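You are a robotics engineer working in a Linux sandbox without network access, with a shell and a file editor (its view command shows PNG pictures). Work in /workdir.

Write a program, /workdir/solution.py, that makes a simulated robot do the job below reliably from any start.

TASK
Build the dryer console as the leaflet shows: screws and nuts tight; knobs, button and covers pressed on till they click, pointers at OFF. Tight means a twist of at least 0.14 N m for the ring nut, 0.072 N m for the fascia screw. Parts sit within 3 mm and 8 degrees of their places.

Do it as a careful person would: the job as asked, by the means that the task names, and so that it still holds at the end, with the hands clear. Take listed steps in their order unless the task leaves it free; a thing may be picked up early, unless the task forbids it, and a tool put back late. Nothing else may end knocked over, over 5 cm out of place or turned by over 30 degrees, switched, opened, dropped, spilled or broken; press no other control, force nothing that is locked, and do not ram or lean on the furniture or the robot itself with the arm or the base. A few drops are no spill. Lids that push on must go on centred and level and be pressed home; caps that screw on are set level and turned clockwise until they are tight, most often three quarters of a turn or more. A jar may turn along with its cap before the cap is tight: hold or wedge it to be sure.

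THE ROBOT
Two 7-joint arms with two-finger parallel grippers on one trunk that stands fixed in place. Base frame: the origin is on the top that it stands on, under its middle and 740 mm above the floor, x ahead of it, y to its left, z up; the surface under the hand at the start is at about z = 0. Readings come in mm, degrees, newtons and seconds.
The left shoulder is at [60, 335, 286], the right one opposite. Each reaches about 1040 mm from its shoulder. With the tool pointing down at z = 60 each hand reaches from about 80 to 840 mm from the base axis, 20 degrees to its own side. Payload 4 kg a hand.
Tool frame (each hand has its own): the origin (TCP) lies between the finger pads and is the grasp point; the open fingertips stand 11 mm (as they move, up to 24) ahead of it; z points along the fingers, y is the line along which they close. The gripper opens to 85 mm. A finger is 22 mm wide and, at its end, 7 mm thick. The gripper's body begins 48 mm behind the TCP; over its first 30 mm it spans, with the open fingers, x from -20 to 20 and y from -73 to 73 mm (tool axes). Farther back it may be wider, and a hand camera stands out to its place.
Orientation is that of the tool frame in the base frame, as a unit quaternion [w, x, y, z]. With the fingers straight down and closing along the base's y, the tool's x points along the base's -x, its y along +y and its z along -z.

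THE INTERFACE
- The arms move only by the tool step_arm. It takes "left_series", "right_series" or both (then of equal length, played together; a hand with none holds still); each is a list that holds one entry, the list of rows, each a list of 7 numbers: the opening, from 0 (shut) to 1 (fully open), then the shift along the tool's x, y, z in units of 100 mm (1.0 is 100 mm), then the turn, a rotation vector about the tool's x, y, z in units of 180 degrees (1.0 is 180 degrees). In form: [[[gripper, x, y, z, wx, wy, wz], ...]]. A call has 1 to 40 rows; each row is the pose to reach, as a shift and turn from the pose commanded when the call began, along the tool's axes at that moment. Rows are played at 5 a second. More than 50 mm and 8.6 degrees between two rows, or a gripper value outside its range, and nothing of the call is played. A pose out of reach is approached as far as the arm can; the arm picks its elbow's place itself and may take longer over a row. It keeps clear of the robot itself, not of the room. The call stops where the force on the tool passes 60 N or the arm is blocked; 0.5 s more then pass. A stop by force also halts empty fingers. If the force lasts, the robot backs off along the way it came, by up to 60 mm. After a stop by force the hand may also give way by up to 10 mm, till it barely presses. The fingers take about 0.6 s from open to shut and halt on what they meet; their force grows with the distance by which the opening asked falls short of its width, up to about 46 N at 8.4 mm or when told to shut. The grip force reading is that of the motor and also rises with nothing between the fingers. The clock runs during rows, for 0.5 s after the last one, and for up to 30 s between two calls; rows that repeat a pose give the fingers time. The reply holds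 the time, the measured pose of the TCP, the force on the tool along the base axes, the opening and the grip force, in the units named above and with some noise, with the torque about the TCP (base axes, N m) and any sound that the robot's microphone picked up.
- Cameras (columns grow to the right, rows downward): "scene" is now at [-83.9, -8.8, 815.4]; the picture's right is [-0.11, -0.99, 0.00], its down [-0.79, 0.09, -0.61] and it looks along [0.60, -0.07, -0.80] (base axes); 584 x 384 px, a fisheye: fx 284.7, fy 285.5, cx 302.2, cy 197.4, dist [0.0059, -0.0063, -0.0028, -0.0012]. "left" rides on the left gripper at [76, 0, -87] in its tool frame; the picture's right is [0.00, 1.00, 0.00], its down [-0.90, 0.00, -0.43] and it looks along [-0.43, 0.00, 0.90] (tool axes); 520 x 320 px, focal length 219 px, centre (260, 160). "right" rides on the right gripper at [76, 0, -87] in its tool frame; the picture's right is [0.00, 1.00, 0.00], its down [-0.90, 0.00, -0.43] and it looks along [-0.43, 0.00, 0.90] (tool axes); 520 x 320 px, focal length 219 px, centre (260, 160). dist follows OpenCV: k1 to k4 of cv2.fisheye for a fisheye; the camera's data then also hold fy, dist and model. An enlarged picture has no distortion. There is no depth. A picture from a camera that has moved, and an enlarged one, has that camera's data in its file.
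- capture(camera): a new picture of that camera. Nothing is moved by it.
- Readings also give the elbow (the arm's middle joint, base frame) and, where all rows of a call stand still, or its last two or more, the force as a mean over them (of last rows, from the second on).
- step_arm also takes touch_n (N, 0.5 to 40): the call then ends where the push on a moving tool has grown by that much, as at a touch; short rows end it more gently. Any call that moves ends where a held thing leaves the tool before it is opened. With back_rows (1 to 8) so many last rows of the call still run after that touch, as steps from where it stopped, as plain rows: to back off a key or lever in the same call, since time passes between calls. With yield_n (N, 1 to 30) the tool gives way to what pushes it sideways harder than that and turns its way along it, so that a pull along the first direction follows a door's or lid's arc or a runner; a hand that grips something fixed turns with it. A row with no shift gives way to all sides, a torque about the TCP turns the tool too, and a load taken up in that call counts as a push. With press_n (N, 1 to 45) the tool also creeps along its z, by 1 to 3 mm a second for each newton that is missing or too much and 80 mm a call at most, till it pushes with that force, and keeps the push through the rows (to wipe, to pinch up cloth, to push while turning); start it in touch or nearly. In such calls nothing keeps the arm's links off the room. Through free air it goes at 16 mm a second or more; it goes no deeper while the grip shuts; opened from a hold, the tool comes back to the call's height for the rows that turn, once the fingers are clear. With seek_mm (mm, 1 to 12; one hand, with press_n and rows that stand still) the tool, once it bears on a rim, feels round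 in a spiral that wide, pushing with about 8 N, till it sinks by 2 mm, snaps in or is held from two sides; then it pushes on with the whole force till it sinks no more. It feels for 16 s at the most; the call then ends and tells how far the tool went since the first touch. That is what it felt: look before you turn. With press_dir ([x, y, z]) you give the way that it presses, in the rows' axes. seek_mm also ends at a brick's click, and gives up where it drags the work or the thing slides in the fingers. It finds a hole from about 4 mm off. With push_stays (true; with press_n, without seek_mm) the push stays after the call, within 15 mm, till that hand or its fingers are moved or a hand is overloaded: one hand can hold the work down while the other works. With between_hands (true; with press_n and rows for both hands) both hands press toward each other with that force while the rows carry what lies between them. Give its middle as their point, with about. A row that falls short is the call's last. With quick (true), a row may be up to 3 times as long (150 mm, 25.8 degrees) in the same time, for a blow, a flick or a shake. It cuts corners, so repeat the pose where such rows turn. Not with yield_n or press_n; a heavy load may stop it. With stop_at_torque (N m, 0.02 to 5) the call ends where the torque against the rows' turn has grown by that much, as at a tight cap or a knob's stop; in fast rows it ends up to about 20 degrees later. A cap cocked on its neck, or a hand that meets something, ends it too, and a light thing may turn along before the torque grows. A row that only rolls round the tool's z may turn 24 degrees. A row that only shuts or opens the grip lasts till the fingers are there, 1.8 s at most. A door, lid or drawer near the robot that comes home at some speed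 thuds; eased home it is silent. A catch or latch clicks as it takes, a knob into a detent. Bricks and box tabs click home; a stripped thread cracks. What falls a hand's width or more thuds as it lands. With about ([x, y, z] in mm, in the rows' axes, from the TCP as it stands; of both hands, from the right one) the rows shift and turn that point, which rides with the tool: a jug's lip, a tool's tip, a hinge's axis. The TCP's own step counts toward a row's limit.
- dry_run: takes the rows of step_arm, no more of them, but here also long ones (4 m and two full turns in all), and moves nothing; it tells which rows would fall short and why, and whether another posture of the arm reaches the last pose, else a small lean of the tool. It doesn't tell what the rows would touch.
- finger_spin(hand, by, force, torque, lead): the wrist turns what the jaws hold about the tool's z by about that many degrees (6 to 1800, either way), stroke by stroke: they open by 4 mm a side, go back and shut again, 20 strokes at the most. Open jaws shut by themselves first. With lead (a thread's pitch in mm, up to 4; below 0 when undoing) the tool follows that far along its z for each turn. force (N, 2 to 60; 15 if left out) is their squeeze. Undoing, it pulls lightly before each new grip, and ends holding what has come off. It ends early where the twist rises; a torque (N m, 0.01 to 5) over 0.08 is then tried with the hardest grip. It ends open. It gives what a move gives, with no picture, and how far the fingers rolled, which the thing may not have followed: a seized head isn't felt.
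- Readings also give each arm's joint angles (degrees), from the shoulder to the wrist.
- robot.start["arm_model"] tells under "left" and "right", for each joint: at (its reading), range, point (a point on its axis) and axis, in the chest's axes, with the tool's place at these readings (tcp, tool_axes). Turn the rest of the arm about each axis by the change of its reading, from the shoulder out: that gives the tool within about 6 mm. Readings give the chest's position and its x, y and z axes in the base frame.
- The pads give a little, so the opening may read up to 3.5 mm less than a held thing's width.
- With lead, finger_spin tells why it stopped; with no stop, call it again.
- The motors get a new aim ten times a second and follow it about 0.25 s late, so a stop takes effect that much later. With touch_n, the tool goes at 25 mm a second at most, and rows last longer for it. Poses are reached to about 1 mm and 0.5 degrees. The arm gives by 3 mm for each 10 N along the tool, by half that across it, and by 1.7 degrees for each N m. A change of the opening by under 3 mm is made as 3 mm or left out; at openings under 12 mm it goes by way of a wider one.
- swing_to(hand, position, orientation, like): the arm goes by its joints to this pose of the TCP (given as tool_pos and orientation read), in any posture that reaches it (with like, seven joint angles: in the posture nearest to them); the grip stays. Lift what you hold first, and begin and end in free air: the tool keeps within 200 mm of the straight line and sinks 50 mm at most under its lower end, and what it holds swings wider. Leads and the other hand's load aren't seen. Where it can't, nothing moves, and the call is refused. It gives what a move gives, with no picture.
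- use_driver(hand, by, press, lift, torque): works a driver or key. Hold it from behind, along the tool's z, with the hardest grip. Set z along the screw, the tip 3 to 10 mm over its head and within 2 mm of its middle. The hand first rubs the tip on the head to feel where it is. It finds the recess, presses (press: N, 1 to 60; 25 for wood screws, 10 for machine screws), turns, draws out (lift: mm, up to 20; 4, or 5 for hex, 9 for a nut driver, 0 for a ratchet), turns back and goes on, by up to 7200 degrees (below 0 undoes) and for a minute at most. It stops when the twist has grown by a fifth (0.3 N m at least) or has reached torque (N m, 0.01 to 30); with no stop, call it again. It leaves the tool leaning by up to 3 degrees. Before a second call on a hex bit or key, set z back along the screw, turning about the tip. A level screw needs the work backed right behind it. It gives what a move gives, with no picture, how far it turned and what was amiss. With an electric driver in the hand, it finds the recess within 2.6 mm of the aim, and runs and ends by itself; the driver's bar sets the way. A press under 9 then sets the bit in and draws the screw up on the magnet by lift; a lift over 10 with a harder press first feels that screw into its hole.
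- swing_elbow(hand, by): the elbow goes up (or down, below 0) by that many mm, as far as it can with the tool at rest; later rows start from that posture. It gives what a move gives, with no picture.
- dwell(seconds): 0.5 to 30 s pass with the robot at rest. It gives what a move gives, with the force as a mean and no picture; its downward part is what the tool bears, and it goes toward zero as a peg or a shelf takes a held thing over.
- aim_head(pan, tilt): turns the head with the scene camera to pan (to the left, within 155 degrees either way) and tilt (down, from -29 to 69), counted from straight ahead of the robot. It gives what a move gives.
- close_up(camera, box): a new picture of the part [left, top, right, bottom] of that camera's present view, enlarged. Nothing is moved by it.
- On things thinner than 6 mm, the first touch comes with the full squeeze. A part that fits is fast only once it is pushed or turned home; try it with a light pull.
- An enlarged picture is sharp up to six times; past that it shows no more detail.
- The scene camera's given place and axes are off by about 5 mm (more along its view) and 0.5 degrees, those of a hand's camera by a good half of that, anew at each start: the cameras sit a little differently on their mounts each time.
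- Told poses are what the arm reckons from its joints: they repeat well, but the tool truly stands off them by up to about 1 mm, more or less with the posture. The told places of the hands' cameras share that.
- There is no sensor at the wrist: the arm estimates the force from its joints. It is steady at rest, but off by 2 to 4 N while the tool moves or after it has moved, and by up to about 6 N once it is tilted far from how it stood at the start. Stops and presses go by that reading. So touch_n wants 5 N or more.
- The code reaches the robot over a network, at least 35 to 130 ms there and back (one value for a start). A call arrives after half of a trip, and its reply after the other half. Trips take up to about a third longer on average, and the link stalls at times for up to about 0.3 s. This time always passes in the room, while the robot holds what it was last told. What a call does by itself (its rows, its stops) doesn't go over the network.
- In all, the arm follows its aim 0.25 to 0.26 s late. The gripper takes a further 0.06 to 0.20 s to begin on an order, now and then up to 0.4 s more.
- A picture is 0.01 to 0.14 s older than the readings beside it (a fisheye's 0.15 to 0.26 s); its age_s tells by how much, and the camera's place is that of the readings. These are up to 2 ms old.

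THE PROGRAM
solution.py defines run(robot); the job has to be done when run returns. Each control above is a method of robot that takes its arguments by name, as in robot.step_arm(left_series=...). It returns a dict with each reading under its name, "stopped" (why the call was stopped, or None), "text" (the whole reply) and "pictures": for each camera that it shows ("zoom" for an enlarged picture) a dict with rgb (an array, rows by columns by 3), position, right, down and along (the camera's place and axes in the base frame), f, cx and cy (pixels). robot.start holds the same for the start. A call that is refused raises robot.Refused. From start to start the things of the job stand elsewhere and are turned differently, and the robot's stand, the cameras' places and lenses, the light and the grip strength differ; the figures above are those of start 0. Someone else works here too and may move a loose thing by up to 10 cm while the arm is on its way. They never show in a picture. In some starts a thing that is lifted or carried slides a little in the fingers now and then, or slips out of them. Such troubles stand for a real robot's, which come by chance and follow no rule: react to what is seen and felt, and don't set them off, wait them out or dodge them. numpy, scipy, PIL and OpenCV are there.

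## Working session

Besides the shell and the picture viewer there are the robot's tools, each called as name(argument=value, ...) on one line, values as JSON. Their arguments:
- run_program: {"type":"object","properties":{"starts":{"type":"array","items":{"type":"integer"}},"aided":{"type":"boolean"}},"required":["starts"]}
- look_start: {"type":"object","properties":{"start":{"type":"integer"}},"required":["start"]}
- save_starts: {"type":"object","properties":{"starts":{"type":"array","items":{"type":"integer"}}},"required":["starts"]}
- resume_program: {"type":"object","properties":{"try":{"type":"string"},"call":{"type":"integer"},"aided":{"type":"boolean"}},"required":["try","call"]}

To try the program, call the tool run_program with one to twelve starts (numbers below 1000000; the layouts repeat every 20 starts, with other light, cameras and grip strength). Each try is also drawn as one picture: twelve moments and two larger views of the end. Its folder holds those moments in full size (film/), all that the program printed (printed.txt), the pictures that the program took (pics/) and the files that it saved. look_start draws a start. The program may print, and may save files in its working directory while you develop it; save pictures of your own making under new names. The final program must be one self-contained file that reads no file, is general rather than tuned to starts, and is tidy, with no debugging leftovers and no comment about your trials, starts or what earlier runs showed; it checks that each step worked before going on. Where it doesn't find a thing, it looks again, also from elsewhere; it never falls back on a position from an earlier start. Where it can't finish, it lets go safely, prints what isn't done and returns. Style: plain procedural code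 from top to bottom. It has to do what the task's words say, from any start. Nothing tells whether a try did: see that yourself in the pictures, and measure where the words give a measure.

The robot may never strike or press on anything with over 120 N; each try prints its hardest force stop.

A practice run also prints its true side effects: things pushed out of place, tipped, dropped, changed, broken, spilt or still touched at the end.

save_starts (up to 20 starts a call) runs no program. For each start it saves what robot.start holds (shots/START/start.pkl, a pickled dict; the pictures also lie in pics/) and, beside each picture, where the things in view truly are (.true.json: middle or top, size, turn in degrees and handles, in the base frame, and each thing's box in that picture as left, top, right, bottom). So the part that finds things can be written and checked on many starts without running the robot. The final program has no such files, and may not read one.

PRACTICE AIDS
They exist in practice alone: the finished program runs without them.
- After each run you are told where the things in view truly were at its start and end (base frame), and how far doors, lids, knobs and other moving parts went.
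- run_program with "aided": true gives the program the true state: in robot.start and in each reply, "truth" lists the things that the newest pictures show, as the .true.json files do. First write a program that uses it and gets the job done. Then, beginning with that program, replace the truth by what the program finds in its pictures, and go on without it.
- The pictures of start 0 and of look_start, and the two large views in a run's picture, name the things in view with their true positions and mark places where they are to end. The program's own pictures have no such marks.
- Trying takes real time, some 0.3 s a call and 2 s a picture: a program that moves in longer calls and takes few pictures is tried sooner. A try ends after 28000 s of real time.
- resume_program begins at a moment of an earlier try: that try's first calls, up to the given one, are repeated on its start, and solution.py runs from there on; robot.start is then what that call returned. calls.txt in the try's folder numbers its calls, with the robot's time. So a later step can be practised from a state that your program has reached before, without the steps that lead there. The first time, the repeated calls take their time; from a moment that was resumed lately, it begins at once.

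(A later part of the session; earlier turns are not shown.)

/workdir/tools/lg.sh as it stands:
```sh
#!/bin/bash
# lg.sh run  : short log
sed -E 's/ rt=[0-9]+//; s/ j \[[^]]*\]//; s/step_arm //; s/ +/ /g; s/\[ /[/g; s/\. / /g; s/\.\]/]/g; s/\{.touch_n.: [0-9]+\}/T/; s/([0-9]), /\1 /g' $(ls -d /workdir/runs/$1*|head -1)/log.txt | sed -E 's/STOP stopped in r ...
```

```bash
cd /workdir && cat src/e_search.py src/f_world.py
```

```text
# ---------------------------------------------------------------- finding things

# Bounds on red over green, blue over green, and brightness over that of the whole picture.
COLOURS = {"white": (.9, 1.22, .78, 1.08, 1.05, 9), "blue": (0, .97, 1.12, 9, 0, 9), "green": (0, .95, 0, .86, 0, 9),
           "orange": (1.2, 1.9, 0, .78, .7, 9), "red": (1.7, 99, .5, 1.3, 0, 9), "dark": (.85, 1.28, .76, 1.2, 0, .85),
           "grey": (.88, 1.22, .78, 1.12, .65, 9), "cream": (.97, 1.26, .7, .97, .9, 9)}


def coloured(rgb, colour, light=None):
    r, g, b = np.moveaxis(rgb.astype(np.float32) + 1, -1, 0)
    low, high = COLOURS[colour][0::2], COLOURS[colour][1::2]
    values = [r / g, b / g] + ([(r + g + b) / 3 / light] if light else [])
    return np.all([(value > lo) & (value < hi) for value, lo, hi in zip(values, low, high)], axis=0)


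def light_of(view):
    return float(np.median(view["rgb"][:int(.6 * len(view["rgb"]))], axis=(0, 1)).mean())


def colour_share(view, shape, pose, light=None):
    dabs = carry(pose, shape["dabs"])
    shown = in_sight(view, dabs)
    right = coloured(sample(view["rgb"], project(view, dabs)[None]), shape["colour"], light)[0] & shown
    return right.sum() / max(shown.sum() if shape["size"] > 100 else len(dabs), 1)


def on_plane(view, pixels, z):
    rays = np.c_[(np.array(pixels, float) - view["centre"]) / view["f"], np.ones(len(pixels))] @ view["camera"][:3, :3].T
    eye = view["camera"][:3, 3]
    return eye + rays * ((z - eye[2]) / np.minimum(rays[:, 2], -.2))[:, None]


def from_above(view, z, cell):
    """What the view shows of the level z, as a map: its points, colours and edges, and where it is seen."""
    key = z, cell, len(view["covers"])
    if key not in view["fields"]:
        h, w = view["rgb"].shape[:2]
        corners = on_plane(view, [(0, 0), (w, 0), (0, h), (w, h)], z)[:, :2]
        low, high = np.maximum(corners.min(0), WORK_AREA[0]), np.minimum(corners.max(0), WORK_AREA[1])
        x, y = np.meshgrid(*(np.arange(a, max(b, a + 9 * cell), cell) for a, b in zip(low, high)))
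        points = np.dstack([x, y, np.full_like(x, z)])
        coarse = points[1::3, 1::3]
        seen = in_sight(view, coarse.reshape(-1, 3), 2).reshape(coarse.shape[:2]).astype(np.uint8)
        seen = cv2.erode(cv2.resize(seen, x.shape[::-1], interpolation=cv2.INTER_NEAREST), np.ones((3, 3)))
        pixels, density = project(view, points), cell * scale_at(view, shift(*points.mean((0, 1))))
        image = cv2.GaussianBlur(view["image"], (0, 0), .35 * density) if density > 1.5 else view["image"]
        field = spread(edge_field(sample(image, pixels)) * seen[..., None], 1.1)
        view["fields"][key] = points, sample(view["rgb"], pixels), field, seen > 0
    return view["fields"][key]


def stamp(points, values, cell, radius):
    """Points with their values, laid into a square kernel."""
    kernel = np.zeros((2 * radius + 1, 2 * radius + 1), np.float32)
    column, row = (np.round(points[:, :2] / cell).astype(int) + radius).T
    np.add.at(kernel, (row, column), values / len(points))
    return kernel


def anywhere(_):
    return True


def candidates(view, shape, foot, count, where):
    """The level poses at which a shape's edges and colour best fit the view; where tells which places count."""
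    cell = shape["cell"]
    points, rgb, field, seen = from_above(view, foot + shape["face"], cell)
    edges = shape["edges"][(abs(shape["edges"][:, 2] - shape["face"]) < 3) & (abs(shape["edges"][:, 5]) < .5)]
    radius = int(shape["size"] / cell) + 3
    paint = (coloured(rgb, shape["colour"], light_of(view)) & seen).astype(np.float32) if shape["colour"] else None
    if paint is not None and cv2.blur(paint, (7, 7)).max() < .4:
        return []
    best, best_yaw = np.full(points.shape[:2], -1., np.float32), np.zeros(points.shape[:2])
    for yaw in np.arange(0, max(shape["period"], 1), np.degrees(1.6 * cell / shape["size"])) if shape["period"] else [0.]:
        places, normals = carry(turn(z=yaw), edges[:, :3]), -doubled(carry(turn(z=yaw), edges[:, 3:]))
        score = sum(cv2.filter2D(field[..., i], -1, stamp(places, normals[:, i], cell, radius), borderType=cv2.BORDER_CONSTANT)
                    for i in (0, 1))
        if paint is not None:
            dabs = stamp(carry(turn(z=yaw), shape["dabs"]), np.ones(len(shape["dabs"])), cell, radius)
            score *= .2 + .8 * cv2.filter2D(paint, -1, dabs, borderType=cv2.BORDER_CONSTANT)
        best_yaw[score > best] = yaw
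        best = np.maximum(best, score)
    best *= where(points)
    poses = []
    while len(poses) < count and best.max() > .12:
        row, column = np.unravel_index(best.argmax(), best.shape)
        poses.append(upright([*points[row, column, :2], foot], 90 + wrap(best_yaw[row, column] - 90, shape["period"] or 1)))
        cv2.circle(best, (int(column), int(row)), int(min(shape["size"] / 2, 12) / cell), -1., -1)
    return poses


def tab_share(view, name, pose):
    """How much of a switch's brass key tab shows where the pose puts it."""
    dabs = np.array([(x, TAB_Y[name] + y, 16.3) for x in (-4, 0, 4) for y in (0, 1.5)])
    shown = ~hidden(dabs, carry(inverse(pose), view["camera"][:3, 3]), SHAPES[name]) & in_sight(view, carry(pose, dabs))
    r, g, b = sample(view["rgb"], project(view, carry(pose, dabs))[None])[0].T + 1.
    return float(np.where(shown, (b < .55 * g) & (r > g) & (r < 1.8 * g), .35).mean())


def pointer_angle(view, pose):
    """The angle from a knob's y to the white bar on its top."""
    angles, radii = np.meshgrid(np.radians(np.arange(360.)), np.arange(5, 12.5, .5))
    spots = np.dstack([-radii * np.sin(angles), radii * np.cos(angles), 26 + 0 * radii])
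    light = np.median(sample(view["image"], project(view, carry(pose, spots))).sum(2), axis=0)
    near = abs(wrap(np.arange(360.) - light.argmax())) < 25
    weights = np.maximum(light - (light.max() + np.median(light)) / 2, 0) * near
    return np.degrees(np.angle(weights @ np.exp(1j * angles[0])))


def fit_part(view, name, prior, sigma, axes=None):
    """Like fit, with the part's tab or pointer turned to where the picture shows it."""
    pose, quality = fit(view, SHAPES[name], prior, sigma, axes)
    if name in TAB_Y:
        turns = np.arange(0, 360, SHAPES[name]["period"])
        pose = max((pose @ turn(z=yaw) for yaw in turns), key=lambda turned: tab_share(view, name, turned))
    if name == "control knob":
        pose = pose @ turn(z=pointer_angle(view, pose))
    return pose, quality


def search(view, name, foot, count, where=anywhere):
    """All upright things of a name that the view shows, as (pose, match) and the best first."""
    shape, found = SHAPES[name], []
    for guess in candidates(view, shape, foot, count, where):
        turns = (0, 180) if name in KEYED and shape["size"] > 100 else (0,)
        pose, quality = max((fit_part(view, name, guess @ turn(z=yaw), shape["play"]) for yaw in turns), key=match_of)
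        if quality > .45 and (not shape["colour"] or colour_share(view, shape, pose, light_of(view)) > .5):
            found.append((pose, quality))
    return sorted(found, key=match_of, reverse=True)


def search_leaflet(view):
    """The leaflet's stand, found by the left corner of its white foot; the outermost fit comes first."""
    points, rgb, _, seen = from_above(view, 5., 2.5)
    paper = (rgb[..., 2] > 1.35 * np.median(rgb[..., 2][seen])) & seen
    _, labels, stats, _ = cv2.connectedComponentsWithStats(cv2.morphologyEx(paper.astype(np.uint8), cv2.MORPH_OPEN, np.ones((2, 2))))
    found = []
    for label in 1 + np.argsort(-stats[1:, cv2.CC_STAT_AREA])[:5]:
        spots = points[labels == label]
        corner = spots[(spots @ [1, .6, 0]).argmax()] * [1, 1, 0]
        for yaw in range(70, 111, 10):
            found.append(fit(view, SHAPES["leaflet"], upright(corner, yaw), [4, 4, .5, .3, .1, 4]))
    return sorted((result for result in found if result[1] > .75), key=lambda result: -result[0][:3, 3] @ [1, .6, 0])


def specks(view, z, count, where=anywhere):
    """The places where something of a screw's size stands out from what is round it."""
    points, rgb, _, seen = from_above(view, z, 1.)
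    ground = cv2.medianBlur(rgb, 21)
    bare = seen & (ground[..., 0] > .9 * ground[..., 1]) & (ground.mean(2) > .4 * light_of(view))
    contrast = np.linalg.norm(np.sqrt(rgb.astype(np.float32)) - np.sqrt(ground.astype(np.float32)), axis=2)
    contrast = cv2.GaussianBlur(contrast * cv2.erode(bare.astype(np.uint8), np.ones((3, 3))), (0, 0), 2.5)
    steps = ring(13, 0, step=3.)[:13, :2].round().astype(int)
    lines = [np.minimum(np.roll(contrast, step, (0, 1)), np.roll(contrast, -step, (0, 1))) for step in steps]
    score = (contrast - 1.3 * np.max(lines, axis=0)) * where(points)
    places = []
    while len(places) < count and score.max() > .5:
        row, column = np.unravel_index(score.argmax(), score.shape)
        places.append(points[row, column])
        cv2.circle(score, (int(column), int(row)), 9, 0., -1)
    return places


def screw_outline(view, pose, z, cell, radius):
    """A map round a screw's middle of the distance from its outline, as the camera throws that on the level z."""
    mask, middle = np.zeros((2 * radius + 1, 2 * radius + 1), np.uint8), carry(pose, [0, 0, 8])[:2]
    for rings in (((1.6, 0), (2.4, 1.3), (2.4, 10.7)), ((4.45, 10.7), (4.45, 13.7), (3.5, 14.8))):
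        points = np.vstack([ring(r, height, step=1.)[:, :3] for r, height in rings])
        spots = (on_plane(view, project(view, carry(pose, points)), z)[:, :2] - middle) / cell + radius
        cv2.fillConvexPoly(mask, cv2.convexHull(np.round(spots * 16).astype(np.int32)), 1, shift=4)
    distance = cv2.distanceTransform(1 - mask, cv2.DIST_L2, 5) - cv2.distanceTransform(mask, cv2.DIST_L2, 5)
    return cv2.GaussianBlur(distance + .5, (0, 0), 1) * cell


def fit_lying_screw(view, point, level, doubt):
    """The pose and match of a screw that lies near a point. Metal that goes on past its ends counts against it by doubt."""
    cell, radius, z = .3, 45, level + 3.7
    x, y = np.meshgrid(*(middle + np.arange(-120, 121) * cell for middle in point[:2]))
    points = np.dstack([x, y, np.full_like(x, z)])
    blur = max(.7, .6 * cell * scale_at(view, shift(*point)))
    logs = np.log(sample(cv2.GaussianBlur(view["rgb"].astype(np.float32), (0, 0), blur), project(view, points)) + 12)
    light, tint = logs.mean(2), cv2.GaussianBlur(logs[..., 0] - logs[..., 2], (0, 0), 1)
    ground = np.median(tint[60:-60, 60:-60])
    glint = np.minimum(cv2.morphologyEx(light, cv2.MORPH_TOPHAT, np.ones((15, 15))), light - np.median(light[60:-60, 60:-60]))
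    signs = [(cv2.morphologyEx(light, cv2.MORPH_GRADIENT, np.ones((3, 3))) - .08) / .25, (ground - tint - .1) / .1, (glint - .12) / .15]
    metal = (np.clip(np.max(signs, axis=0), 0, 1) * (tint > min(-.15, ground - .2)) * (tint < max(.45, ground - .1))).astype(np.float32)
    field, results = spread(edge_field(logs * 40), .8), []
    for yaw in range(0, 360, 6):
        distance = screw_outline(view, upright([*point[:2], level], yaw) @ shift(x=-4) @ LYING_SCREW, z, cell, radius)
        inside, outside, rim = distance < 0, (distance > .8) & (distance < 3.5), abs(distance) < .2
        normals = np.dstack(np.gradient(distance)[::-1])
        normals = doubled(normals / (np.linalg.norm(normals, axis=2, keepdims=True) + 1e-9)) * rim[..., None] / rim.sum()
        score = sum(cv2.matchTemplate(image[25:-25, 25:-25], kernel.astype(np.float32), cv2.TM_CCORR)
                    for image, kernel in ((metal, inside / inside.sum() - outside / outside.sum()), (field, 1.5 * normals)))
        score -= np.hypot(x - point[0], y - point[1])[radius + 25:-radius - 25, radius + 25:-radius - 25] / (300 if doubt else 60)
        row, column = np.add(np.unravel_index(score.argmax(), score.shape), radius + 25)
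        results.append((upright([*points[row, column, :2], level], yaw), score.max()))
    pose, score = max(results, key=match_of)
    beyond = carry(pose, list(product(np.r_[-20:-10, 11:21], (-1.5, 0, 1.5), [3.7])))
    score -= doubt * (sample(metal, (beyond[None, :, :2] - points[0, 0, :2]) / cell + .5) * in_sight(view, beyond)).mean()
    return pose @ shift(x=-4) @ LYING_SCREW, float(.63 * score)
# ---------------------------------------------------------------- what stands where

def things(but=None):
    """Pose and shape of all that has been seen."""
    return [(pose, SHAPES[name]) for name, pose in PLACE.items()] + \
           [(part["pose"], SHAPES[part["name"]]) for part in LOOSE if part is not but and part["match"] > .55]


def add_to_housing(name, seat):
    """From now on the part counts as a piece of the housing."""
    housing, part, (x, y, z) = SHAPES["housing"], SHAPES[name], seat[:3, 3]
    edges = housing["edges"]
    if name == "fascia":
        edges = edges[(abs(edges[:, :3]) > [222, 29, FASCIA_Z - .5]).any(1)]
    housing["edges"] = np.vstack([edges, part["edges"] + [x, y, z, 0, 0, 0]])
    housing["blocks"] += [np.add(block, [x, x, y, y, z, z]) for block in part["blocks"]]
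    housing["drums"] += [np.add(drum, [x, y, 0, z, z]) for drum in part["drums"]]
    WANTED[name] -= 1


def lies_on(name, point, hx, hy):
    return name in PLACE and (abs(carry(inverse(PLACE[name]), point)[..., :2]) < [hx, hy]).all(-1)


def on_console(point):
    return lies_on("housing", point, 230, 36)


def level_at(point):
    """The height of the surface under a point."""
    if on_console(point):
        return RIM_Z if WANTED["fascia"] else FASCIA_Z
    return TRAY_Z if any(lies_on(tray, point, *SHAPES[tray]["extent"]) for tray in TRAYS.values()) else 0.


def clearance(points, obstacles):
    """How far the nearest of the points stays from the obstacles, 20 mm at most."""
    least = 20.
    for pose, shape in obstacles:
        local = carry(inverse(pose @ shape["rest"]), points)
        local = local[np.linalg.norm(local[:, :2], axis=1) < 1.5 * shape["size"] + 20]
        if not len(local):
            continue
        for block in shape["blocks"]:
            least = min(least, np.maximum(block[0::2] - local, local - block[1::2]).max(1).min())
        for x, y, r, _, top in shape["drums"]:
            least = min(least, np.maximum(np.linalg.norm(local[:, :2] - [x, y], axis=1) - r, local[:, 2] - top).min())
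    return least


def middle_of(name, pose):
    return carry(pose, [0, 0, SHAPES[name]["face"] * .6])


def remember(name, pose, quality):
    """Notes a loose part, unless something that matches better stands in its place."""
    rivals = [part for part in LOOSE if np.linalg.norm(middle_of(part["name"], part["pose"]) - middle_of(name, pose))
              < min(SHAPES[name]["size"], SHAPES[part["name"]]["size"], 25) * .8 + 2]
    if all(part["name"] == name or part["match"] < quality for part in rivals):
        for part in rivals:
            forget(part)
        LOOSE.append(dict(name=name, pose=pose, match=quality))


def forget(part):
    LOOSE[:] = [other for other in LOOSE if other is not part]


def set_fixture(name, pose):
    """Notes where a large thing stands; what lies on the housing goes along with it."""
    for part in LOOSE if name == "housing" else []:
        if on_console(part["pose"][:3, 3]):
            part["pose"] = pose @ inverse(PLACE[name]) @ part["pose"]
    PLACE[name] = pose


def levelled(pose, z):
    return upright([*pose[:2, 3], z], yaw_of(pose))


def settled(name, pose):
    """A pose made level, and put on what the part stands on if it is about that high."""
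    level = level_at(pose[:3, 3])
    level = REST_Z if name == "fascia" and level < RIM_Z else level
    return levelled(pose, level if abs(pose[2, 3] - level) < 3.5 else pose[2, 3])


def note_fixture(view, name):
    """Checks that a large thing is still where it was, or else searches the view for it."""
    if name in PLACE and fit(view, SHAPES[name], PLACE[name], [2, 2, 1, .2, .2, .4])[1] > .45:
        return
    for pose, quality in search_leaflet(view) if name == "leaflet" else search(view, name, 0., 2):
        side = carry(inverse(PLACE["housing"]), pose[:3, 3])[0] if "housing" in PLACE else 0
        if quality > .5 and {TRAYS["left"]: side > 0, TRAYS["right"]: side < 0}.get(name, True):
            return set_fixture(name, levelled(pose, 0.))


def note_parts(view):
    """Searches the table and the trays in a wide view for the parts that are still wanted."""
    fixtures = [(pose, SHAPES[name]) for name, pose in PLACE.items()]
    if "housing" in PLACE:
        fixtures.append((PLACE["housing"], SHAPES["housing"] | solid([(-230, 230, -36, 36, 0, FASCIA_Z)])))
    view = view | dict(covers=view["covers"] + fixtures)
    for name, count in WANTED.items():
        if count and name != "fascia screw":
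            for pose, quality in search(view, name, REST_Z if name == "fascia" else TRAY_Z, count + 2)[::-1]:
                if name != "fascia" and tilt_of(pose) < 2.5:
                    pose = levelled(pose, level_at(pose[:3, 3]))
                if clearance(carry(pose, SHAPES[name]["dabs"]), fixtures) > -2 and not on_console(pose[:3, 3]):
                    remember(name, pose, quality)
    for pose, quality in search(view, "post", TRAY_Z, 6):
        if lies_on("knob tray", pose[:3, 3], *SHAPES["knob tray"]["extent"]):
            remember("post", pose, quality)


def note_strays(view, name):
    """Searches the console in a wide view for a part that has been left on it."""
    view = view | dict(covers=view["covers"] + [(PLACE["housing"], SHAPES["housing"])])
    feet = {SEAT_Z[name] + HANDLING[name][key] for key in ("stop", "mouth")} | {FLOOR_Z if WANTED["fascia"] else FASCIA_Z}
    for pose, quality in sorted((found for foot in feet for found in search(view, name, foot, 3, on_console)), key=match_of):
        remember(name, pose, quality)


def note_screws(robot, hand, view):
    """Looks closely at the specks in a wide view until the screws that are still wanted are found."""
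    others = [(pose, shape) for pose, shape in things() if shape is not SHAPES["fascia screw"]]
    view = view | dict(covers=view["covers"] + others)
    for point in specks(view, FASCIA_Z + 3, 5 * (not WANTED["fascia"]), on_console) + specks(view, TRAY_Z, 12):
        if sum(part["name"] == "fascia screw" and part["match"] > .62 for part in LOOSE) >= WANTED["fascia screw"]:
            break
        close = snap(robot, hand, point, 6.)
        close["covers"] += others
        pose, quality = fit(close, SHAPES["post"], upright(point, 0), [5, 5, .1, .01, .01, .01])
        if quality > .6 and not on_console(point):
            remember("post", pose, quality)
            continue
        pose, quality = fit_lying_screw(close, point, level_at(point), 1.3)
        if quality > (.65 if on_console(point) else .52):
            remember("fascia screw", pose, quality)
```

```bash
cd /workdir && cat src/g_travel.py src/i_job.py src/z_dev.py
```

```text
# ---------------------------------------------------------------- getting about and looking round

LEVELS = (115., 200., 310.)     # heights of the TCP for going from place to place
SWING_LEVEL = 150.              # and for laying the hand over
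VIEWPOINTS = (("right", 520, -330), ("right", 590, -540), ("left", 340, 100), ("left", 560, 130), ("left", 380, -20),
              ("right", 600, -150), ("left", 620, 270), ("right", 420, -580), ("left", 380, 240), ("right", 560, -680))


def holding(hand):
    return GRIP[hand] == 0 and opening(hand) > 3


def at_least(pose, z):
    return raised(pose, max(0., z - pose[2, 3]))


def room_beside_leaflet(hand, poses, width):
    if "leaflet" not in PLACE:
        return 20.
    points = [carry(hand_pose(t[:3], t[3], t[4:]), hand_points(width)) for t in path_through(hand, poses, 20.)]
    return clearance(np.vstack(points), [(PLACE["leaflet"], SHAPES["leaflet"])])


def arrived(hand, goal):
    return np.linalg.norm(tool(hand)[:3, 3] - goal[:3, 3]) < 5 and angle_between(tool(hand), goal) < 3


def is_near(hand, goal):
    return apart(tool(hand), goal) < 12 and angle_between(tool(hand), goal) < 30


def stand_up(robot, hand, level):
    """Lifts the hand to a level and brings the arm back to its usual posture there."""
    move(robot, hand, at_least(tool(hand), level))
    swing(robot, hand, at_ease(hand, at_least(tool(hand), level)[:3, 3]))


def travel(robot, hand, goal, grip=None):
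    """Goes to a pose in free air, over the work and clear of the leaflet and the other hand."""
    other, side = "right" if hand == "left" else "left", -SIDE[hand]
    if side * (tool(other)[1, 3] - goal[1, 3]) < 300:
        travel(robot, other, hand_pose((470, side * max(400, side * goal[1, 3] + 400), 240), 180))
    for attempt in range(3):
        if attempt == 2 or (lies_over(tool(hand)) and not is_near(hand, goal)):
            stand_up(robot, hand, LEVELS[-1] if attempt == 2 else SWING_LEVEL)
        if lies_over(goal) and not is_near(hand, goal):
            travel(robot, hand, at_ease(hand, at_least(goal, SWING_LEVEL)[:3, 3]), grip)
            swing(robot, hand, at_least(goal, SWING_LEVEL))
        poses, width = [goal], GRIP[hand] if grip is None else grip
        if not is_near(hand, goal):
            routes = ([at_least(tool(hand), level), at_least(goal, level), goal] for level in LEVELS)
            poses = max(routes, key=lambda route: min(room_beside_leaflet(hand, [tool(hand), *route], width), 12))
        move(robot, hand, *poses, grip=grip)
        if arrived(hand, goal):
            return
    raise Mishap(f"the {hand} hand didn't get there")


def overview(robot, hand, x, y):
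    travel(robot, hand, hand_pose((x, y, 310 if x < 540 else 250), 180, (0, -10)), None if holding(hand) else 85)
    return panorama(robot, hand)


def survey(robot, hand, x, y, missing=None):
    """Looks round from high up and notes all that is seen; for a missing part it looks harder."""
    view = overview(robot, hand, x, y)
    for name in ["housing", TRAYS[hand]] + ["leaflet"] * bool(hand == "left" and x < 400):
        note_fixture(view, name)
    if not holding(hand):
        note_parts(view)
    if missing == "fascia screw":
        note_screws(robot, hand, view)
    elif missing and FAILED:
        note_strays(view, missing)


def viewpoint_for(point):
    """A hand and a place within its reach from which a point is well seen."""
    hand = "left" if point[1] > -60 else "right"
    way = np.array([max(point[0] - 40, 340), point[1]]) - SHOULDER[hand][:2]
    return hand, *(SHOULDER[hand][:2] + way * min(1, 620 / np.linalg.norm(way)))


def promise(part):
    """How well a part matched, with more for one on the console or a tray and less for each attempt that failed there."""
    failures = sum(name == part["name"] and apart(pose, part["pose"]) < 20 for name, pose in FAILED)
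    level = level_at(part["pose"][:3, 3])
    return part["match"] + .1 * (level > 0) + .5 * (level > TRAY_Z) - .08 * failures


def find(robot, name):
    """The most promising part of that name; where there is none to speak of, the hands look round for it."""
    viewpoints = [viewpoint_for(point) for point in LOST] + list(VIEWPOINTS)
    looked = not LOST
    LOST.clear()
    for viewpoint in viewpoints + [None]:
        best = max((part for part in LOOSE if part["name"] == name), key=promise, default=None)
        if best and looked and (viewpoint is None or (best["match"] > .55 and promise(best) > .4)):
            return best
        if viewpoint:
            survey(robot, *viewpoint, missing=name)
            looked = True
    raise Trouble(f"no {name} is to be seen")


def look(robot, hand, point, field):
    """An enlarged picture that shows at least so many mm round a point."""
    distance = np.linalg.norm(carry(inverse(tool(hand) @ MOUNT[hand]["true"]), point))
    return snap(robot, hand, point, float(np.clip(.6 * distance / field, 1.2, 6)))


def see_housing(view, point):
    """Measures the housing where it is near a point. Returns whether it was seen."""
    prior = levelled(PLACE["housing"], 0.)
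    for sigma in ([1.5, 1.5, .7, .2, .1, .3], [5, 5, .7, .2, .1, 1.5]):
        pose, quality = fit(view, SHAPES["housing"], prior, sigma, upright(point, yaw_of(prior)))
        if quality > .45:
            set_fixture("housing", pose)
            return True
    return False


def see_part(robot, hand, part, fitter=fit_part):
    """Takes a close look at a part, and at the console if it is on that, and notes how they stand."""
    name, shape = part["name"], SHAPES[part["name"]]
    middle = middle_of(name, part["pose"])
    view = look(robot, hand, middle, min(shape["size"] + 18 + 12 * on_console(middle), 110))
    covers = view["covers"]
    if on_console(middle):
        view["covers"] = covers + [(part["pose"], shape)]
        see_housing(view, middle)
    view["covers"] = covers + things(but=part)
    axes = upright(part["pose"][:3, 3], yaw_of(part["pose"]))
    spin = np.degrees(.8 / shape["size"]) if shape["period"] else .01
    if lying(part):
        results = [fit_lying_screw(view, middle, level_at(middle), 0.)]
    else:
        results = [fitter(view, name, part["pose"], [1.5, 1.5, .3, .3, .3, spin], axes)]
    if results[0][1] < .65 and not lying(part):
        pose, quality = fitter(view, name, part["pose"], [4, 4, 3, 3, 3, 3 * spin], axes)
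        results.append((pose, quality - .05 - .02 * abs(pose[2, 3] - axes[2, 3]) * (results[0][1] > .5)))
    part["pose"], quality = max(results, key=match_of)
    part["match"] = max(quality, .6)
    if quality < (.33 if lying(part) else .45):
        lose(part, middle)
        raise Mishap("it isn't where it was")


def lose(part, point):
    forget(part)
    LOST.append(point)


def see_held(view, name, held):
    """The pose of a held part in the tool frame; it may have slid down or swung between the pads."""
    prior, axes = view["tool"] @ held, view["tool"] @ shift(z=tip_length(HANDLING[name]["width"]) - 5)
    kept, slid = (fit(view, SHAPES[name], prior, [across, .15, down, .3, 2, .3], axes) for across, down in ((1.5, .7), (.1, 4)))
    pose, quality = slid if slid[0][2, 3] < prior[2, 3] - 2.5 and slid[1] > kept[1] - .01 else kept
    if quality < .42:
        pose, quality = fit(view, SHAPES[name], prior, [4, .15, 4, .3, 8, .3], axes)
    return inverse(view["tool"]) @ pose if quality > .5 else held


def see_both(robot, hand, name, held, point):
    """Measures a held part and the housing under it. Returns the part's pose in the tool frame, and whether the housing was seen."""
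    for margin in (30, 75):
        view = look(robot, hand, point, min(SHAPES[name]["size"], 80) + margin)
        held = see_held(view, name, held)
        view["covers"].append((view["tool"] @ held, SHAPES[name]))
        if see_housing(view, point):
            return held, True
    return held, False


def see_pushed_back(robot, hand, name, held):
    """The pose in the tool frame of a part that may have been pushed up between the pads."""
    view = look(robot, hand, middle_of(name, tool(hand) @ held), 25)
    view["covers"].append((PLACE["housing"], SHAPES["housing"]))
    pose, quality = fit(view, SHAPES[name], view["tool"] @ held, [.2, .2, 2.5, 1, 1, .01])
    return inverse(view["tool"]) @ pose if quality > .4 else held


# ---------------------------------------------------------------- the job

# The leaflet's steps: each part with its seat on the housing.
SWITCH_X, ENDS_X = [SEAT_X[name] for name in ROTARY], [-SCREW_X, SCREW_X]
STEPS = [(name, shift(x, 0, SEAT_Z[name])) for name, places in (
    *((name, [x]) for name, x in SEAT_X.items()), ("fascia", [0]), ("fascia screw", ENDS_X), ("ring nut", SWITCH_X),
    ("start button", [SEAT_X["start switch"]]), ("control knob", SWITCH_X), ("end cover", ENDS_X)) for x in places]
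FASTENING = {"fascia screw": tighten, "ring nut": tighten, "start button": press, "control knob": press, "end cover": press}


def prepare(robot):
    """Readies both arms and their cameras, and finds the housing, the trays and the leaflet."""
    note(robot.start)
    for name, _ in STEPS:
        WANTED[name] = WANTED.get(name, 0) + 1
    for hand, point in (("left", (500, 330, 280)), ("right", (520, -330, 310))):
        GRIP[hand] = 85.
        mount_as_told(robot, hand)
        swing(robot, hand, hand_pose(point, 180, (0, -10)))
        calibrate(robot, hand)
    for x, y in ((340, 100), (330, 220), (320, 0)):
        note_fixture(overview(robot, "left", x, y), "leaflet")
        if "leaflet" in PLACE:
            break
    else:
        raise Trouble("the leaflet's stand isn't in its place and may be in the arms' way")
    for count, (hand, x, y) in enumerate(VIEWPOINTS, 1):
        survey(robot, hand, x, y, missing="fascia screw" if hand == "left" else None)
        if count >= 4 and "housing" in PLACE:
            return
    raise Trouble("the housing isn't to be seen")


def back_off(robot):
    """Takes both hands up from the work."""
    for hand in HANDS:
        if tool(hand)[2, 3] < LEVELS[0]:
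            move(robot, hand, raised(tool(hand), LEVELS[0] - tool(hand)[2, 3]))


def install(robot, name, seat):
    """Fits one part, and goes at it again where an attempt goes wrong."""
    FAILED.clear()
    for _ in range(12):
        part = None
        try:
            part = find(robot, name)
            if not is_on(part, seat):
                bring(robot, part, seat, len(FAILED))
            if is_on(part, seat):
                if name in FASTENING:
                    FASTENING[name](robot, part, seat)
                forget(part)
                return add_to_housing(name, seat)
        except (Mishap, robot.Refused) as mishap:
            print(f"{name}: {mishap}; trying again")
            FAILED.extend([(name, part["pose"])] if part else [])
            back_off(robot)
    raise Trouble(f"the {name} can't be fitted")


def run(robot):
    done = 0
    try:
        prepare(robot)
        for name, seat in STEPS:
            install(robot, name, seat)
            done += 1
        print("The console is built.")
    except (Trouble, Mishap, robot.Refused) as trouble:
        print(f"Stopped: {trouble}. Not done: {', '.join(name for name, _ in STEPS[done:])}.")
    back_off(robot)


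# ================================================================ development only
import pickle as _pickle, time as _time, sys as _sys, traceback as _tb
np.set_printoptions(precision=2, suppress=True, linewidth=170)
_LOG = open("log.txt", "a")
_R = [None]
def say(*a):
    print(*a, file=_LOG, flush=True)
class Logged:
    def __init__(self, robot):
        self._r, self.start, self.Refused, self.n, self.t0, self.t = robot, robot.start, robot.Refused, 0, _time.time(), 0
        _R[0] = self
    def __getattr__(self, name):
        def call(**k):
            self.n += 1
            try:
                r = getattr(self._r, name)(**k)
            except self.Refused as e:
                say(self.n, name, "REFUSED", e); raise
            h = k.get("hand") or k.get("camera") or ("left" if "left_series" in k else "right")
            opt = {a: b for a, b in k.items() if not a.endswith("_series") and a not in ("hand", "position", "orientation", "like", "camera")}
            f = _sys._getframe(1); who = []
            while f and len(who) < 2:
                if f.f_code.co_name not in ("play", "move", "call", "set_grip", "<lambda>", "snap", "look", "_w"): who.append(f.f_code.co_name)
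                f = f.f_back
            if h + "_tool_pos" in r:
                _pickle.dump((self.n, name, h, k, {a: b for a, b in r.items() if a not in ("pictures", "truth")}), open("moves.pkl", "ab"))
                self.t = r['time']
                extra = [f"{a}:{b}" for a, b in r.items() if not a.startswith(("left_", "right_", "chest", "head pan")) and "joints allow" not in a and a not in ("text", "time", "stopped", "truth", "pictures") and not a.startswith("stopped")]
                say(self.n, f"t={r['time']} rt={_time.time() - self.t0:.0f}", "<".join(who), name, h[0], len(k[h + "_series"][0]) if h + "_series" in k else "", opt or "", r[h + "_tool_pos"], "F", r[h + "_force"], "w", r[h + "_grip_width"], r[h + "_finger_force"], "j", [round(j) for j in r[h + "_joint angles"]], ("STOP " + r["stopped"][:150]) if r["stopped"] else "", *extra)
            return r
        return call
def keep(name, thing):
    def strip(t):
        if isinstance(t, dict): return {k: strip(v) for k, v in t.items() if k not in ("image", "fields", "drawn")}
        if isinstance(t, (list, tuple)): return type(t)(strip(v) for v in t)
        return t
    _pickle.dump(strip(thing), open(name + ".pkl", "wb"))
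_NAMES = {id(s): n for n, s in SHAPES.items()}
_fit0, _count = fit, [0]
def fit(view, shape, prior, sigma, axes=None):
    pose, q = _fit0(view, shape, prior, sigma, axes)
    who = _sys._getframe(1).f_code.co_name
    if view["rgb"].shape[1] < 600 and who != "fit_lying_screw":
        _tag(view)
        name = _NAMES.get(id(shape), "?")
        a = prior if axes is None else axes
        say("   fit", view["tag"], name, f"q={q:.2f}", as_vector(pose).round(1), "d", as_vector(inverse(a) @ pose @ inverse(prior) @ a).round(1), "W" * (max(sigma[:3]) > 3))
        colour = (0, 255, 255) if max(sigma[:3]) > 3 else (255, 0, 0)
        for p in visible_edges(view, shape, pose)[1]:
            cv2.circle(view["drawn"], tuple(int(x) for x in ((p - .5) * 16).round()), 8, colour, -1, cv2.LINE_AA, 4)
        cv2.imwrite(view["tag"] + ".jpg", view["drawn"][..., ::-1])
        view["fits"].append((name, prior, sigma, axes, pose, q, list(view["covers"]), shape if name == "housing" else None))
        keep(view["tag"], view)
    return pose, q
def _tag(view):
    if "tag" not in view:
        _count[0] += 1; view["tag"] = f"v{_count[0]:03d}"; view["drawn"] = view["rgb"].copy(); view["fits"] = []
        cv2.putText(view["drawn"], str(_count[0]), (4, 22), 0, .8, (255, 255, 0), 2)
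_fls0 = fit_lying_screw
def fit_lying_screw(view, point, level, doubt):
    pose, q = _fls0(view, point, level, doubt); _tag(view)
    say("   speck", view["tag"], point.round(0), f"q={q:.2f}", as_vector(pose).round(1))
    for p in visible_edges(view, SHAPES["fascia screw"], pose)[1]:
        cv2.circle(view["drawn"], tuple(int(x) for x in ((p - .5) * 16).round()), 8, (255, 0, 0), -1, cv2.LINE_AA, 4)
    cv2.imwrite(view["tag"] + ".jpg", view["drawn"][..., ::-1]); view["point"] = point; view["level"] = level; keep(view["tag"], view)
    return pose, q
_pan0, _pans = panorama, [0]
def panorama(robot, hand):
    v = _pan0(robot, hand); _pans[0] += 1
    keep(f"p{_pans[0]:02d}", v); cv2.imwrite(f"p{_pans[0]:02d}.jpg", v["rgb"][..., ::-1]); return v
_survey0 = survey
def survey(robot, hand, x, y, **k):
    _survey0(robot, hand, x, y, **k)
    say(f"   SURVEY p{_pans[0]:02d}", {k[:7]: as_vector(p)[[0, 1, 5]].round(0).tolist() for k, p in PLACE.items()}, [(p["name"][:9], *p["pose"][:2, 3].round().astype(int).tolist(), round(p["match"], 2)) for p in LOOSE])
_plan0 = plan
def plan(part, seat, whim):
    t = _time.process_time(); w = _plan0(part, seat, whim)
    say("   plan", w["hand"], "w", w["span"], "lean", w["lean"], "hand", hand_terms(w["hand"], part["pose"] @ inverse(w["held"])).round(0), "target", as_vector(w["target"]).round(0), f"{_time.process_time() - t:.1f}s"); return w
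_back0 = back_off
def back_off(robot):
    e = _sys.exc_info()[1]
    if e: say("!! MISHAP", e)
    _back0(robot)
_install0 = install
def _state():
    return dict(MOUNT=MOUNT, PLACE=PLACE, LOOSE=LOOSE, WANTED=WANTED, GRIP=GRIP, LOST=LOST, READINGS=READINGS, call=_R[0].n)
def install(robot, name, seat):
    k = [i for i, s in enumerate(STEPS) if s[1] is seat][0]
    keep(f"s{k:02d}", _state())
    say(f"== step {k} {name} call {_R[0].n} t={_R[0].t}")
    _install0(robot, name, seat)
def resume(robot, path, k, last=99):
    import glob
    robot = Logged(robot)
    s = _pickle.load(open(glob.glob(f"/workdir/runs/{path}*/s{k:02d}.pkl")[0], "rb"))
    MOUNT.update(s["MOUNT"]); PLACE.update(s["PLACE"]); LOOSE[:] = s["LOOSE"]; GRIP.update(s["GRIP"]); READINGS.update(s["READINGS"]); robot.n = s["call"]
    WANTED.update(s["WANTED"])
    for name, seat in STEPS[:k]:
        add_to_housing(name, seat)
    WANTED.update(s["WANTED"])
    try:
        for name, seat in STEPS[k:last]: install(robot, name, seat)
    except Exception: say(_tb.format_exc()); print(_tb.format_exc()[-300:])
    back_off(robot)
_run0 = run
def run(robot):
    try: _run0(Logged(robot))
    except Exception: say(_tb.format_exc()); raise
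```

```bash
cd /workdir && cat src/h_handle.py
```

```text
# ---------------------------------------------------------------- choosing a grip

HOVER = 45.                     # how far the hand stands back to look at what it is about to take
STAGE_X = (138, 70, 25, 108)    # places on the fascia where a part can be left to be taken anew


def lying(part):
    return tilt_of(part["pose"]) > 45


def manners(part):
    """The manners in which a part can be handled, the best first."""
    if lying(part):
        return SCREW_ON_ITS_SIDE
    goals = ["seat"] + ["stage"] * (level_at(part["pose"][:3, 3]) < FASCIA_Z)
    return [HANDLING[part["name"]] | dict(lean=lean, goals=goals) for lean in LEANS]


def lowest(pose, width):
    """The height of the fingertips' lowest point."""
    points = hand_points(width)
    return carry(pose, points[points[:, 2] > 0])[:, 2].min()


def grips(how, aside):
    """The poses that a part can have in the tool frame, with the fingertips above the floor that it stands on."""
    grasp = shift(z=how["tips"] + 5) @ DOWN @ turn(y=how["lean"]) @ shift(aside, 0, 5 - tip_length(how["width"]))
    lift = max(0., .7 - lowest(grasp, how["width"]))
    return [inverse(how["base"] @ turn(z=yaw) @ raised(grasp, lift)) for yaw in how["yaws"] if lift < 2.3]


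def squared(name, target, held):
    """The target, turned as far as the part allows so that the fingers close along the console."""
    if name in KEYED or tilt_of(target) > 45 or tilt_of(inverse(held) @ DOWN) > 45:
        return target
    return target @ turn(z=90 - yaw_of(inverse(held) @ DOWN))


def choices(part, how, seat):
    """Where on the housing a part can go next, the best first, with the heights of mouth and stop there."""
    seats = [[seat]]
    if lying(part):
        seats = [[shift(x, 0, seat[2, 3]) @ turn(z=bearing([x, 0]) + yaw) for yaw in range(-50, 51, 10)]
                 for x in sorted({seat[0, 3], SCREW_X})]
    stages = [shift(x, 0, FASCIA_Z) @ inverse(how["base"]) for x in STAGE_X if not WANTED["fascia"]]
    return [(group, how["mouth"], how["stop"]) for group in seats if "seat" in how["goals"]] \
        + [([stage], 0., 0.) for stage in stages if "stage" in how["goals"] and apart(PLACE["housing"] @ stage, part["pose"]) > 20]


def room_at(pose, width, floor, obstacles):
    """The hand's clearance at a pose; the floor that its fingertips work on doesn't count."""
    points = carry(pose, hand_points(width))
    near = np.linalg.norm(points[:, :2] - pose[:2, 3], axis=1) < 70
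    points[near, 2] = np.maximum(points[near, 2], floor + 5)
    return clearance(points, obstacles)


def rate(part, way, strict):
    """The cost of a way to take a part and set it down; not a number if it can't be done so."""
    hand, width = way["hand"], way["width"]
    pick, on_housing = part["pose"] @ inverse(way["held"]), raised(way["target"] @ inverse(way["held"]), way["stop"])
    place = PLACE["housing"] @ on_housing
    if strict and not lying(part) and max(awkwardness(hand, pick), awkwardness(hand, place)) > 130:
        return np.nan
    if lowest(on_housing, width) < FASCIA_Z * (not WANTED["fascia"]):
        return np.nan
    if lies_over(place) and (place[2, 0] < 0 or tilt_of(place @ DOWN) > 80 or on_housing[0, 3] * SIDE[hand] < 0):
        return np.nan
    spare = min(slack(hand, pick), *(slack(hand, pose) - 8 * lies_over(place) for pose in (place, at_least(place, SWING_LEVEL))))
    floor = 0. if WANTED["fascia"] else level_at(place[:3, 3])
    room = room_at(place, width + 8, floor, things(but=part)) + 2 * (not lies_over(place))
    if spare < 0 or room < (2.5 if strict else .5):
        return np.nan
    stretch = sum(np.linalg.norm(pose[:2, 3] - SHOULDER[hand][:2]) for pose in (pick, place))
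    return awkwardness(hand, pick) + (-8 * min(spare, 20) if lies_over(place) else awkwardness(hand, place) / 2) \
        + stretch / 2 - 15 * (min(way["room"], 9) + min(room, 9)) - 60 * is_near(hand, pick @ shift(z=-HOVER))


def plan(part, seat, whim):
    """The best way to take a part toward its seat. whim varies the choice from try to try."""
    floor, obstacles = level_at(part["pose"][:3, 3]), things(but=part)
    for how in manners(part):
        groups = [[how | dict(held=held, span=span, room=room_at(part["pose"] @ inverse(held), span, floor, obstacles))
                   for held in grips(how, aside)] for span, aside in product((how["width"] + 12, how["width"] + 6), how["asides"])]
        for strict, (targets, mouth, stop), group in product((True, False), choices(part, how, seat), groups):
            ways = [dict(grip, hand=hand, target=squared(part["name"], target, grip["held"]), mouth=mouth, stop=stop)
                    for hand, grip, target in product(HANDS, group, targets) if grip["room"] > (2.5 if strict else .5)]
            costs = np.array([rate(part, way, strict) for way in ways])
            if not np.isnan(costs).all():
                return ways[np.nanargmin(costs + np.random.default_rng(whim).normal(0, 60 * (whim > 0), len(ways)))]
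    lose(part, part["pose"][:3, 3])
    raise Mishap("no grip on it is free")


# ---------------------------------------------------------------- taking and setting down

def approach(robot, part, seat, whim):
    """Brings a hand over a part and looks at it from there. Returns the way to take it."""
    way = plan(part, seat, whim)
    for _ in range(3):
        travel(robot, way["hand"], part["pose"] @ inverse(way["held"]) @ shift(z=-HOVER), way["span"])
        see_part(robot, way["hand"], part)
        if tilt_of(part["pose"]) < 2.5:
            part["pose"] = settled(part["name"], part["pose"])
        way = plan(part, seat, whim)
        if is_near(way["hand"], part["pose"] @ inverse(way["held"]) @ shift(z=-HOVER)):
            return way
    raise Mishap("its pose isn't clear")


def feel_down(robot, hand, goal, beyond=0.):
    """Goes gently down to a pose or somewhat beyond. Returns how far above that pose the hand ends."""
    move(robot, hand, raised(goal, -beyond), touch_n=7)
    return tool(hand)[2, 3] - goal[2, 3]


def take(robot, part, way):
    """Grips a part. Returns its pose in the tool frame."""
    hand, name, grasp = way["hand"], part["name"], part["pose"] @ inverse(way["held"])
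    move(robot, hand, raised(grasp, min(SHAPES[name]["face"] - way["tips"] + 6, 20)), grip=way["span"])
    if feel_down(robot, hand, grasp, 3.5 * (lying(part) or name == "ring nut")) > 3:
        raise Mishap("the fingers came down on something")
    if not HANDLING[name]["width"] - 2 < set_grip(robot, hand, 0) < way["width"] + 2:
        set_grip(robot, hand, way["span"], 2)
        raise Mishap("the fingers didn't close on it")
    held = way["held"].copy()
    held[[0, 2], 3] = (inverse(tool(hand)) @ part["pose"])[[0, 2], 3]
    return held


def line_up(robot, hand, name, held, target, heights):
    """Brings a held part down over its target, looking at both on the way. Returns its pose in the tool frame."""
    for attempt in range(3):
        travel(robot, hand, raised(PLACE["housing"] @ target @ inverse(held), heights[0]))
        for height in heights:
            if height < heights[0] and feel_down(robot, hand, raised(PLACE["housing"] @ target @ inverse(held), height)) > 2.5:
                break
            point = carry(PLACE["housing"] @ target, [0, 0, height + 5])
            held, seen = see_both(robot, hand, name, held, point)
            if not seen and (name != "fascia" or height == heights[-1]):
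                break
        else:
            return held
        survey(robot, hand, *viewpoint_for(point)[1:] if attempt else (tool(hand)[0, 3] - 40, tool(hand)[1, 3]))
    raise Mishap("it can't be lined up")


def lower(robot, hand, name, held, goal, depth):
    """Lowers a held part to its goal, which lies that deep in its mouth; where it catches, it is tried a little to each side."""
    tries = [(0, 0, 0)] + [(r * np.cos(a), r * np.sin(a), r * np.sin(2.4 * a))
                           for r in (1.2, 2.2) for a in np.radians([0, 180, 90, 270, 45, 225, 135, 315])]
    gaps = [depth]
    for x, y, yaw in tries:
        aim = shift(x, y) @ shift(*goal[:3, 3]) @ turn(z=yaw) @ shift(*-goal[:3, 3]) @ goal @ inverse(held)
        move(robot, hand, raised(aim, gaps[-1] + 2.5))
        gap = feel_down(robot, hand, aim, 3.)
        if name == "fascia screw" and 0 < depth and gap < 3:
            feel_down(robot, hand, aim, 2.)
            held = see_pushed_back(robot, hand, name, held)
            gap = (tool(hand) @ held)[2, 3] - goal[2, 3]
        gaps.append(gap)
        goes_no_deeper = sum(other < depth - 3 for other in gaps) >= 4 and gap < min(gaps) + .7
        if gap < 2.2 or not depth or goes_no_deeper:
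            return
        move(robot, hand, raised(tool(hand), 2.5))
    raise Mishap("it doesn't go into its place")


def release(robot, hand):
    set_grip(robot, hand, opening(hand) + 8, 2)
    move(robot, hand, raised(tool(hand), HOVER))


def put_back(robot, hand, part, held):
    """Sets a held part down where it was taken, or else where the hand is."""
    try:
        if not holding(hand):
            raise Mishap("it has been dropped")
        travel(robot, hand, raised(part["pose"] @ inverse(held), 40))
    except (Mishap, robot.Refused):
        lose(part, tool(hand)[:3, 3])
    if holding(hand):
        feel_down(robot, hand, tool(hand), tool(hand)[2, 3])
        release(robot, hand)


def bring(robot, part, seat, whim):
    """Takes a part and sets it on its seat, or on a place from which it can go there next."""
    name, way = part["name"], approach(robot, part, seat, whim)
    hand, target, mouth, stop = way["hand"], way["target"], way["mouth"], way["stop"]
    held = take(robot, part, way)
    try:
        held = line_up(robot, hand, name, held, target, (mouth + 24, max(mouth, 2) + 4))
        lower(robot, hand, name, held, raised(PLACE["housing"] @ target, stop), mouth - stop)
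    except (Mishap, robot.Refused):
        put_back(robot, hand, part, held)
        raise
    release(robot, hand)
    part["pose"] = raised(PLACE["housing"] @ target, stop)
    see_part(robot, hand, part, lambda view, name, *rest: fit(view, SHAPES[name], *rest))


def is_on(part, seat):
    """Whether a part stands on its seat, as far down as it goes by itself."""
    name, offset = part["name"], inverse(PLACE["housing"] @ seat) @ part["pose"]
    true_turn = abs(wrap(yaw_of(offset), 360 if name in KEYED else SHAPES[name]["period"] or 1)) < 7
    return np.linalg.norm(offset[:2, 3]) < 2.5 and offset[2, 3] < HANDLING[name]["stop"] + 3 and tilt_of(offset) < 7 and true_turn


# ---------------------------------------------------------------- making parts fast

def hand_over(robot, part, height, width):
    """Brings the nearest hand that reaches a part over it, with its wrist in the middle of its range. Returns that hand."""
    point = carry(part["pose"], [0, 0, height + tip_length(width)])
    hands = [hand for hand in HANDS if slack(hand, at_ease(hand, point)) > 0]
    if not hands:
        raise Trouble(f"the {part['name']} is out of reach")
    hand = min(hands, key=lambda hand: apart(tool(hand), part["pose"]))
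    travel(robot, hand, at_ease(hand, point), width)
    return hand


def run_down(robot, hand, width):
    """Spins a loose screw or nut down its thread with a light grip."""
    angles = [*range(-24, -121, -24), *range(-120, 121, 24), *range(120, -1, -24)]
    grips = [width + 10] * 5 + [width - 2.5] * 11 + [width + 10] * 6
    for _ in range(8):
        play(robot, hand, [turn(z=angle) for angle in angles], grips)


def tighten(robot, part, seat):
    """Turns a screw or nut with the fingertips until the twist says that it is tight and it is seen to be down."""
    name, width = part["name"], HANDLING[part["name"]]["width"]
    torque, pitch = {"fascia screw": (.1, .8), "ring nut": (.2, 1.)}[name]
    tight = False
    for _ in range(8):
        hand = hand_over(robot, part, 45, width + 10)
        see_part(robot, hand, part)
        if not is_on(part, seat):
            raise Mishap("it has left its seat")
        loose = (inverse(PLACE["housing"] @ seat) @ part["pose"])[2, 3] > 2.5
        if tight and not loose:
            return
        grasp = hand_pose([*part["pose"][:2, 3], FASCIA_Z + tip_length(width)], hand_terms(hand, tool(hand))[3])
        move(robot, hand, raised(grasp, 14))
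        if feel_down(robot, hand, grasp, 4.) > 3:
            raise Mishap("the fingers came down on something")
        move(robot, hand, raised(tool(hand), 1.))
        if loose:
            run_down(robot, hand, width)
        for _ in range(5):
            reply = note(robot.finger_spin(hand=hand, by=720, force=15, torque=torque, lead=pitch))
            GRIP[hand] = opening(hand)
            if reply["stopped"]:
                break
        tight = "twist" in (reply["stopped"] or "")
        part["pose"] = PLACE["housing"] @ seat
    raise Mishap("it doesn't get tight")


def press(robot, part, seat):
    """Pushes a part on with the shut fingertips until it clicks."""
    top = {"control knob": 26., "start button": 13., "end cover": 22.}[part["name"]]
    hand = hand_over(robot, part, top + 25, 0)
    home = hand_pose(carry(PLACE["housing"] @ seat, [0, 0, top + tip_length(0)]), yaw_of(PLACE["housing"]) + 90)
    move(robot, hand, raised(home, 10))
    touch = feel_down(robot, hand, home, 3.)
    clicked = False
    for depth in np.arange(2, 24, 2):
        reply = move(robot, hand, raised(home, touch - depth), rest=1)
        clicked = "snap" in str(reply.get("heard"))
        if clicked or reply["stopped"] or READINGS[hand + "_force"][2] > 48:
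            break
    move(robot, hand, raised(home, 8), step=4.)
    down = clicked or feel_down(robot, hand, home, 3.) < 1.2
    move(robot, hand, raised(home, 35), grip=50)
    part["pose"] = PLACE["housing"] @ seat
    see_part(robot, hand, part)
    if not (down and is_on(part, seat)):
        raise Mishap("it hasn't clicked on")
```

```bash
cd /workdir && cat tools/st.sh tools/vv.sh tools/sv.py tools/ed.py; grep -n "== step\|MISHAP" runs/029_start12/log.txt | head -50
```

```text
#!/bin/bash
# st.sh run from-pattern to-pattern [width]
/workdir/tools/lg.sh $1 450 | sed -n "/$2/,/$3/p" | grep -v SURVEY | sed -E 's/(left|right) hand out of reach, approached as far as the arm can/OOR/; s/ t=[0-9.]+//; s/\(1 is at the shoulder\)//; s/fascia screw/screw/; s/<(bring|install)//; s/STOP stopped in row [0-9]* \([a-z]* hand\):/STOP/' | cut -c1-${4:-150}
#!/bin/bash
# vv.sh run cols scale [numbers...] : montage of overlays
d=$(ls -d /workdir/runs/$1*|head -1); c=$2; s=$3; shift 3; rm -f /workdir/view/a.png; cd $d
if [ $# = 0 ]; then f=$(ls v*.jpg); else f=""; for n in "$@"; do f="$f $(printf v%03d.jpg $n)"; done; fi
python3 /workdir/tools/mont.py /workdir/view/a.png $c $s $f 2>&1 | tail -1
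import sys,pickle,glob,json
sys.path.insert(0,'/workdir'); sys.path.insert(0,'/workdir/tools')
import numpy as np, cv2
from mont import mont
def load(n):
    return pickle.load(open(glob.glob(f'/workdir/runs/0[01][09]_start{n}/survey.pkl')[0],'rb'))
def truth(n):
    out=[]
    for f in glob.glob(f'/workdir/shots/{n}/pics/000_*.true.json'):
        for t in json.load(open(f))['things']:
            if not any(o['name']==t['name'] and np.linalg.norm(np.array(o['centre'])-t['centre'])<2 for o in out): out.append(t)
    return out
import lib
from lib import *
def revive(v):
    v['image']=cv2.GaussianBlur(np.sqrt(v["rgb"].astype(np.float32) + 6) * 16, (0, 0), .8); v['fields']={}
    return v
def draw(view,items,scale=1):
    im=cv2.resize(view['rgb'],None,fx=scale,fy=scale,interpolation=cv2.INTER_CUBIC).copy()
    for shape,pose,col in items:
        _,px,_=visible_edges(view,shape,pose)
        for p in px: cv2.circle(im,tuple(int(x) for x in ((p*scale-.5)*16).round()),10,col,-1,cv2.LINE_AA,4)
    return im
def crop(view,im,point,half,scale=1,out=None):
    p=project(view,np.array(point,float))*scale
    c=cv2.getRectSubPix(im,(int(2*half*scale),int(2*half*scale)),(float(p[0]),float(p[1])))
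    return c if out is None else cv2.resize(c,(out,out),interpolation=cv2.INTER_CUBIC)
def sub(p,*pairs):
    s=open('/workdir/src/'+p).read()
    for a,b in pairs:
        assert a in s,(p,a)
        s=s.replace(a,b)
    open('/workdir/src/'+p,'w').write(s)
def block(p,a,b,new):
    s=open('/workdir/src/'+p).read(); i=s.index(a); j=s.index(b,i+1) if b else len(s)
    open('/workdir/src/'+p,'w').write(s[:i]+new+s[j:])
41:== step 0 timer switch call 54 t=66.2
46:!! MISHAP it isn't where it was
80:== step 1 heat switch call 83 t=118.6
103:== step 2 signal switch call 97 t=137.2
127:== step 3 buzzer call 111 t=154.4
150:== step 4 time display call 126 t=174.1
172:== step 5 start switch call 140 t=191.5
194:== step 6 fascia call 154 t=208.2
221:== step 7 fascia screw call 169 t=226.5
222:!! MISHAP no grip on it is free
243:!! MISHAP the fingers didn't close on it
254:!! MISHAP the fingers didn't close on it
265:!! MISHAP the fingers didn't close on it
276:!! MISHAP the fingers didn't close on it
287:!! MISHAP the fingers didn't close on it
298:!! MISHAP the fingers didn't close on it
309:!! MISHAP the fingers didn't close on it
362:== step 8 fascia screw call 271 t=437.8
373:!! MISHAP the fingers didn't close on it
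384:!! MISHAP the fingers didn't close on it
395:!! MISHAP the fingers didn't close on it
406:!! MISHAP the fingers didn't close on it
417:!! MISHAP the fingers didn't close on it
428:!! MISHAP the fingers didn't close on it
439:!! MISHAP the fingers didn't close on it
450:!! MISHAP the fingers didn't close on it
461:!! MISHAP the fingers didn't close on it
472:!! MISHAP the fingers didn't close on it
553:!! MISHAP the fingers came down on something
558:!! MISHAP no grip on it is free
```

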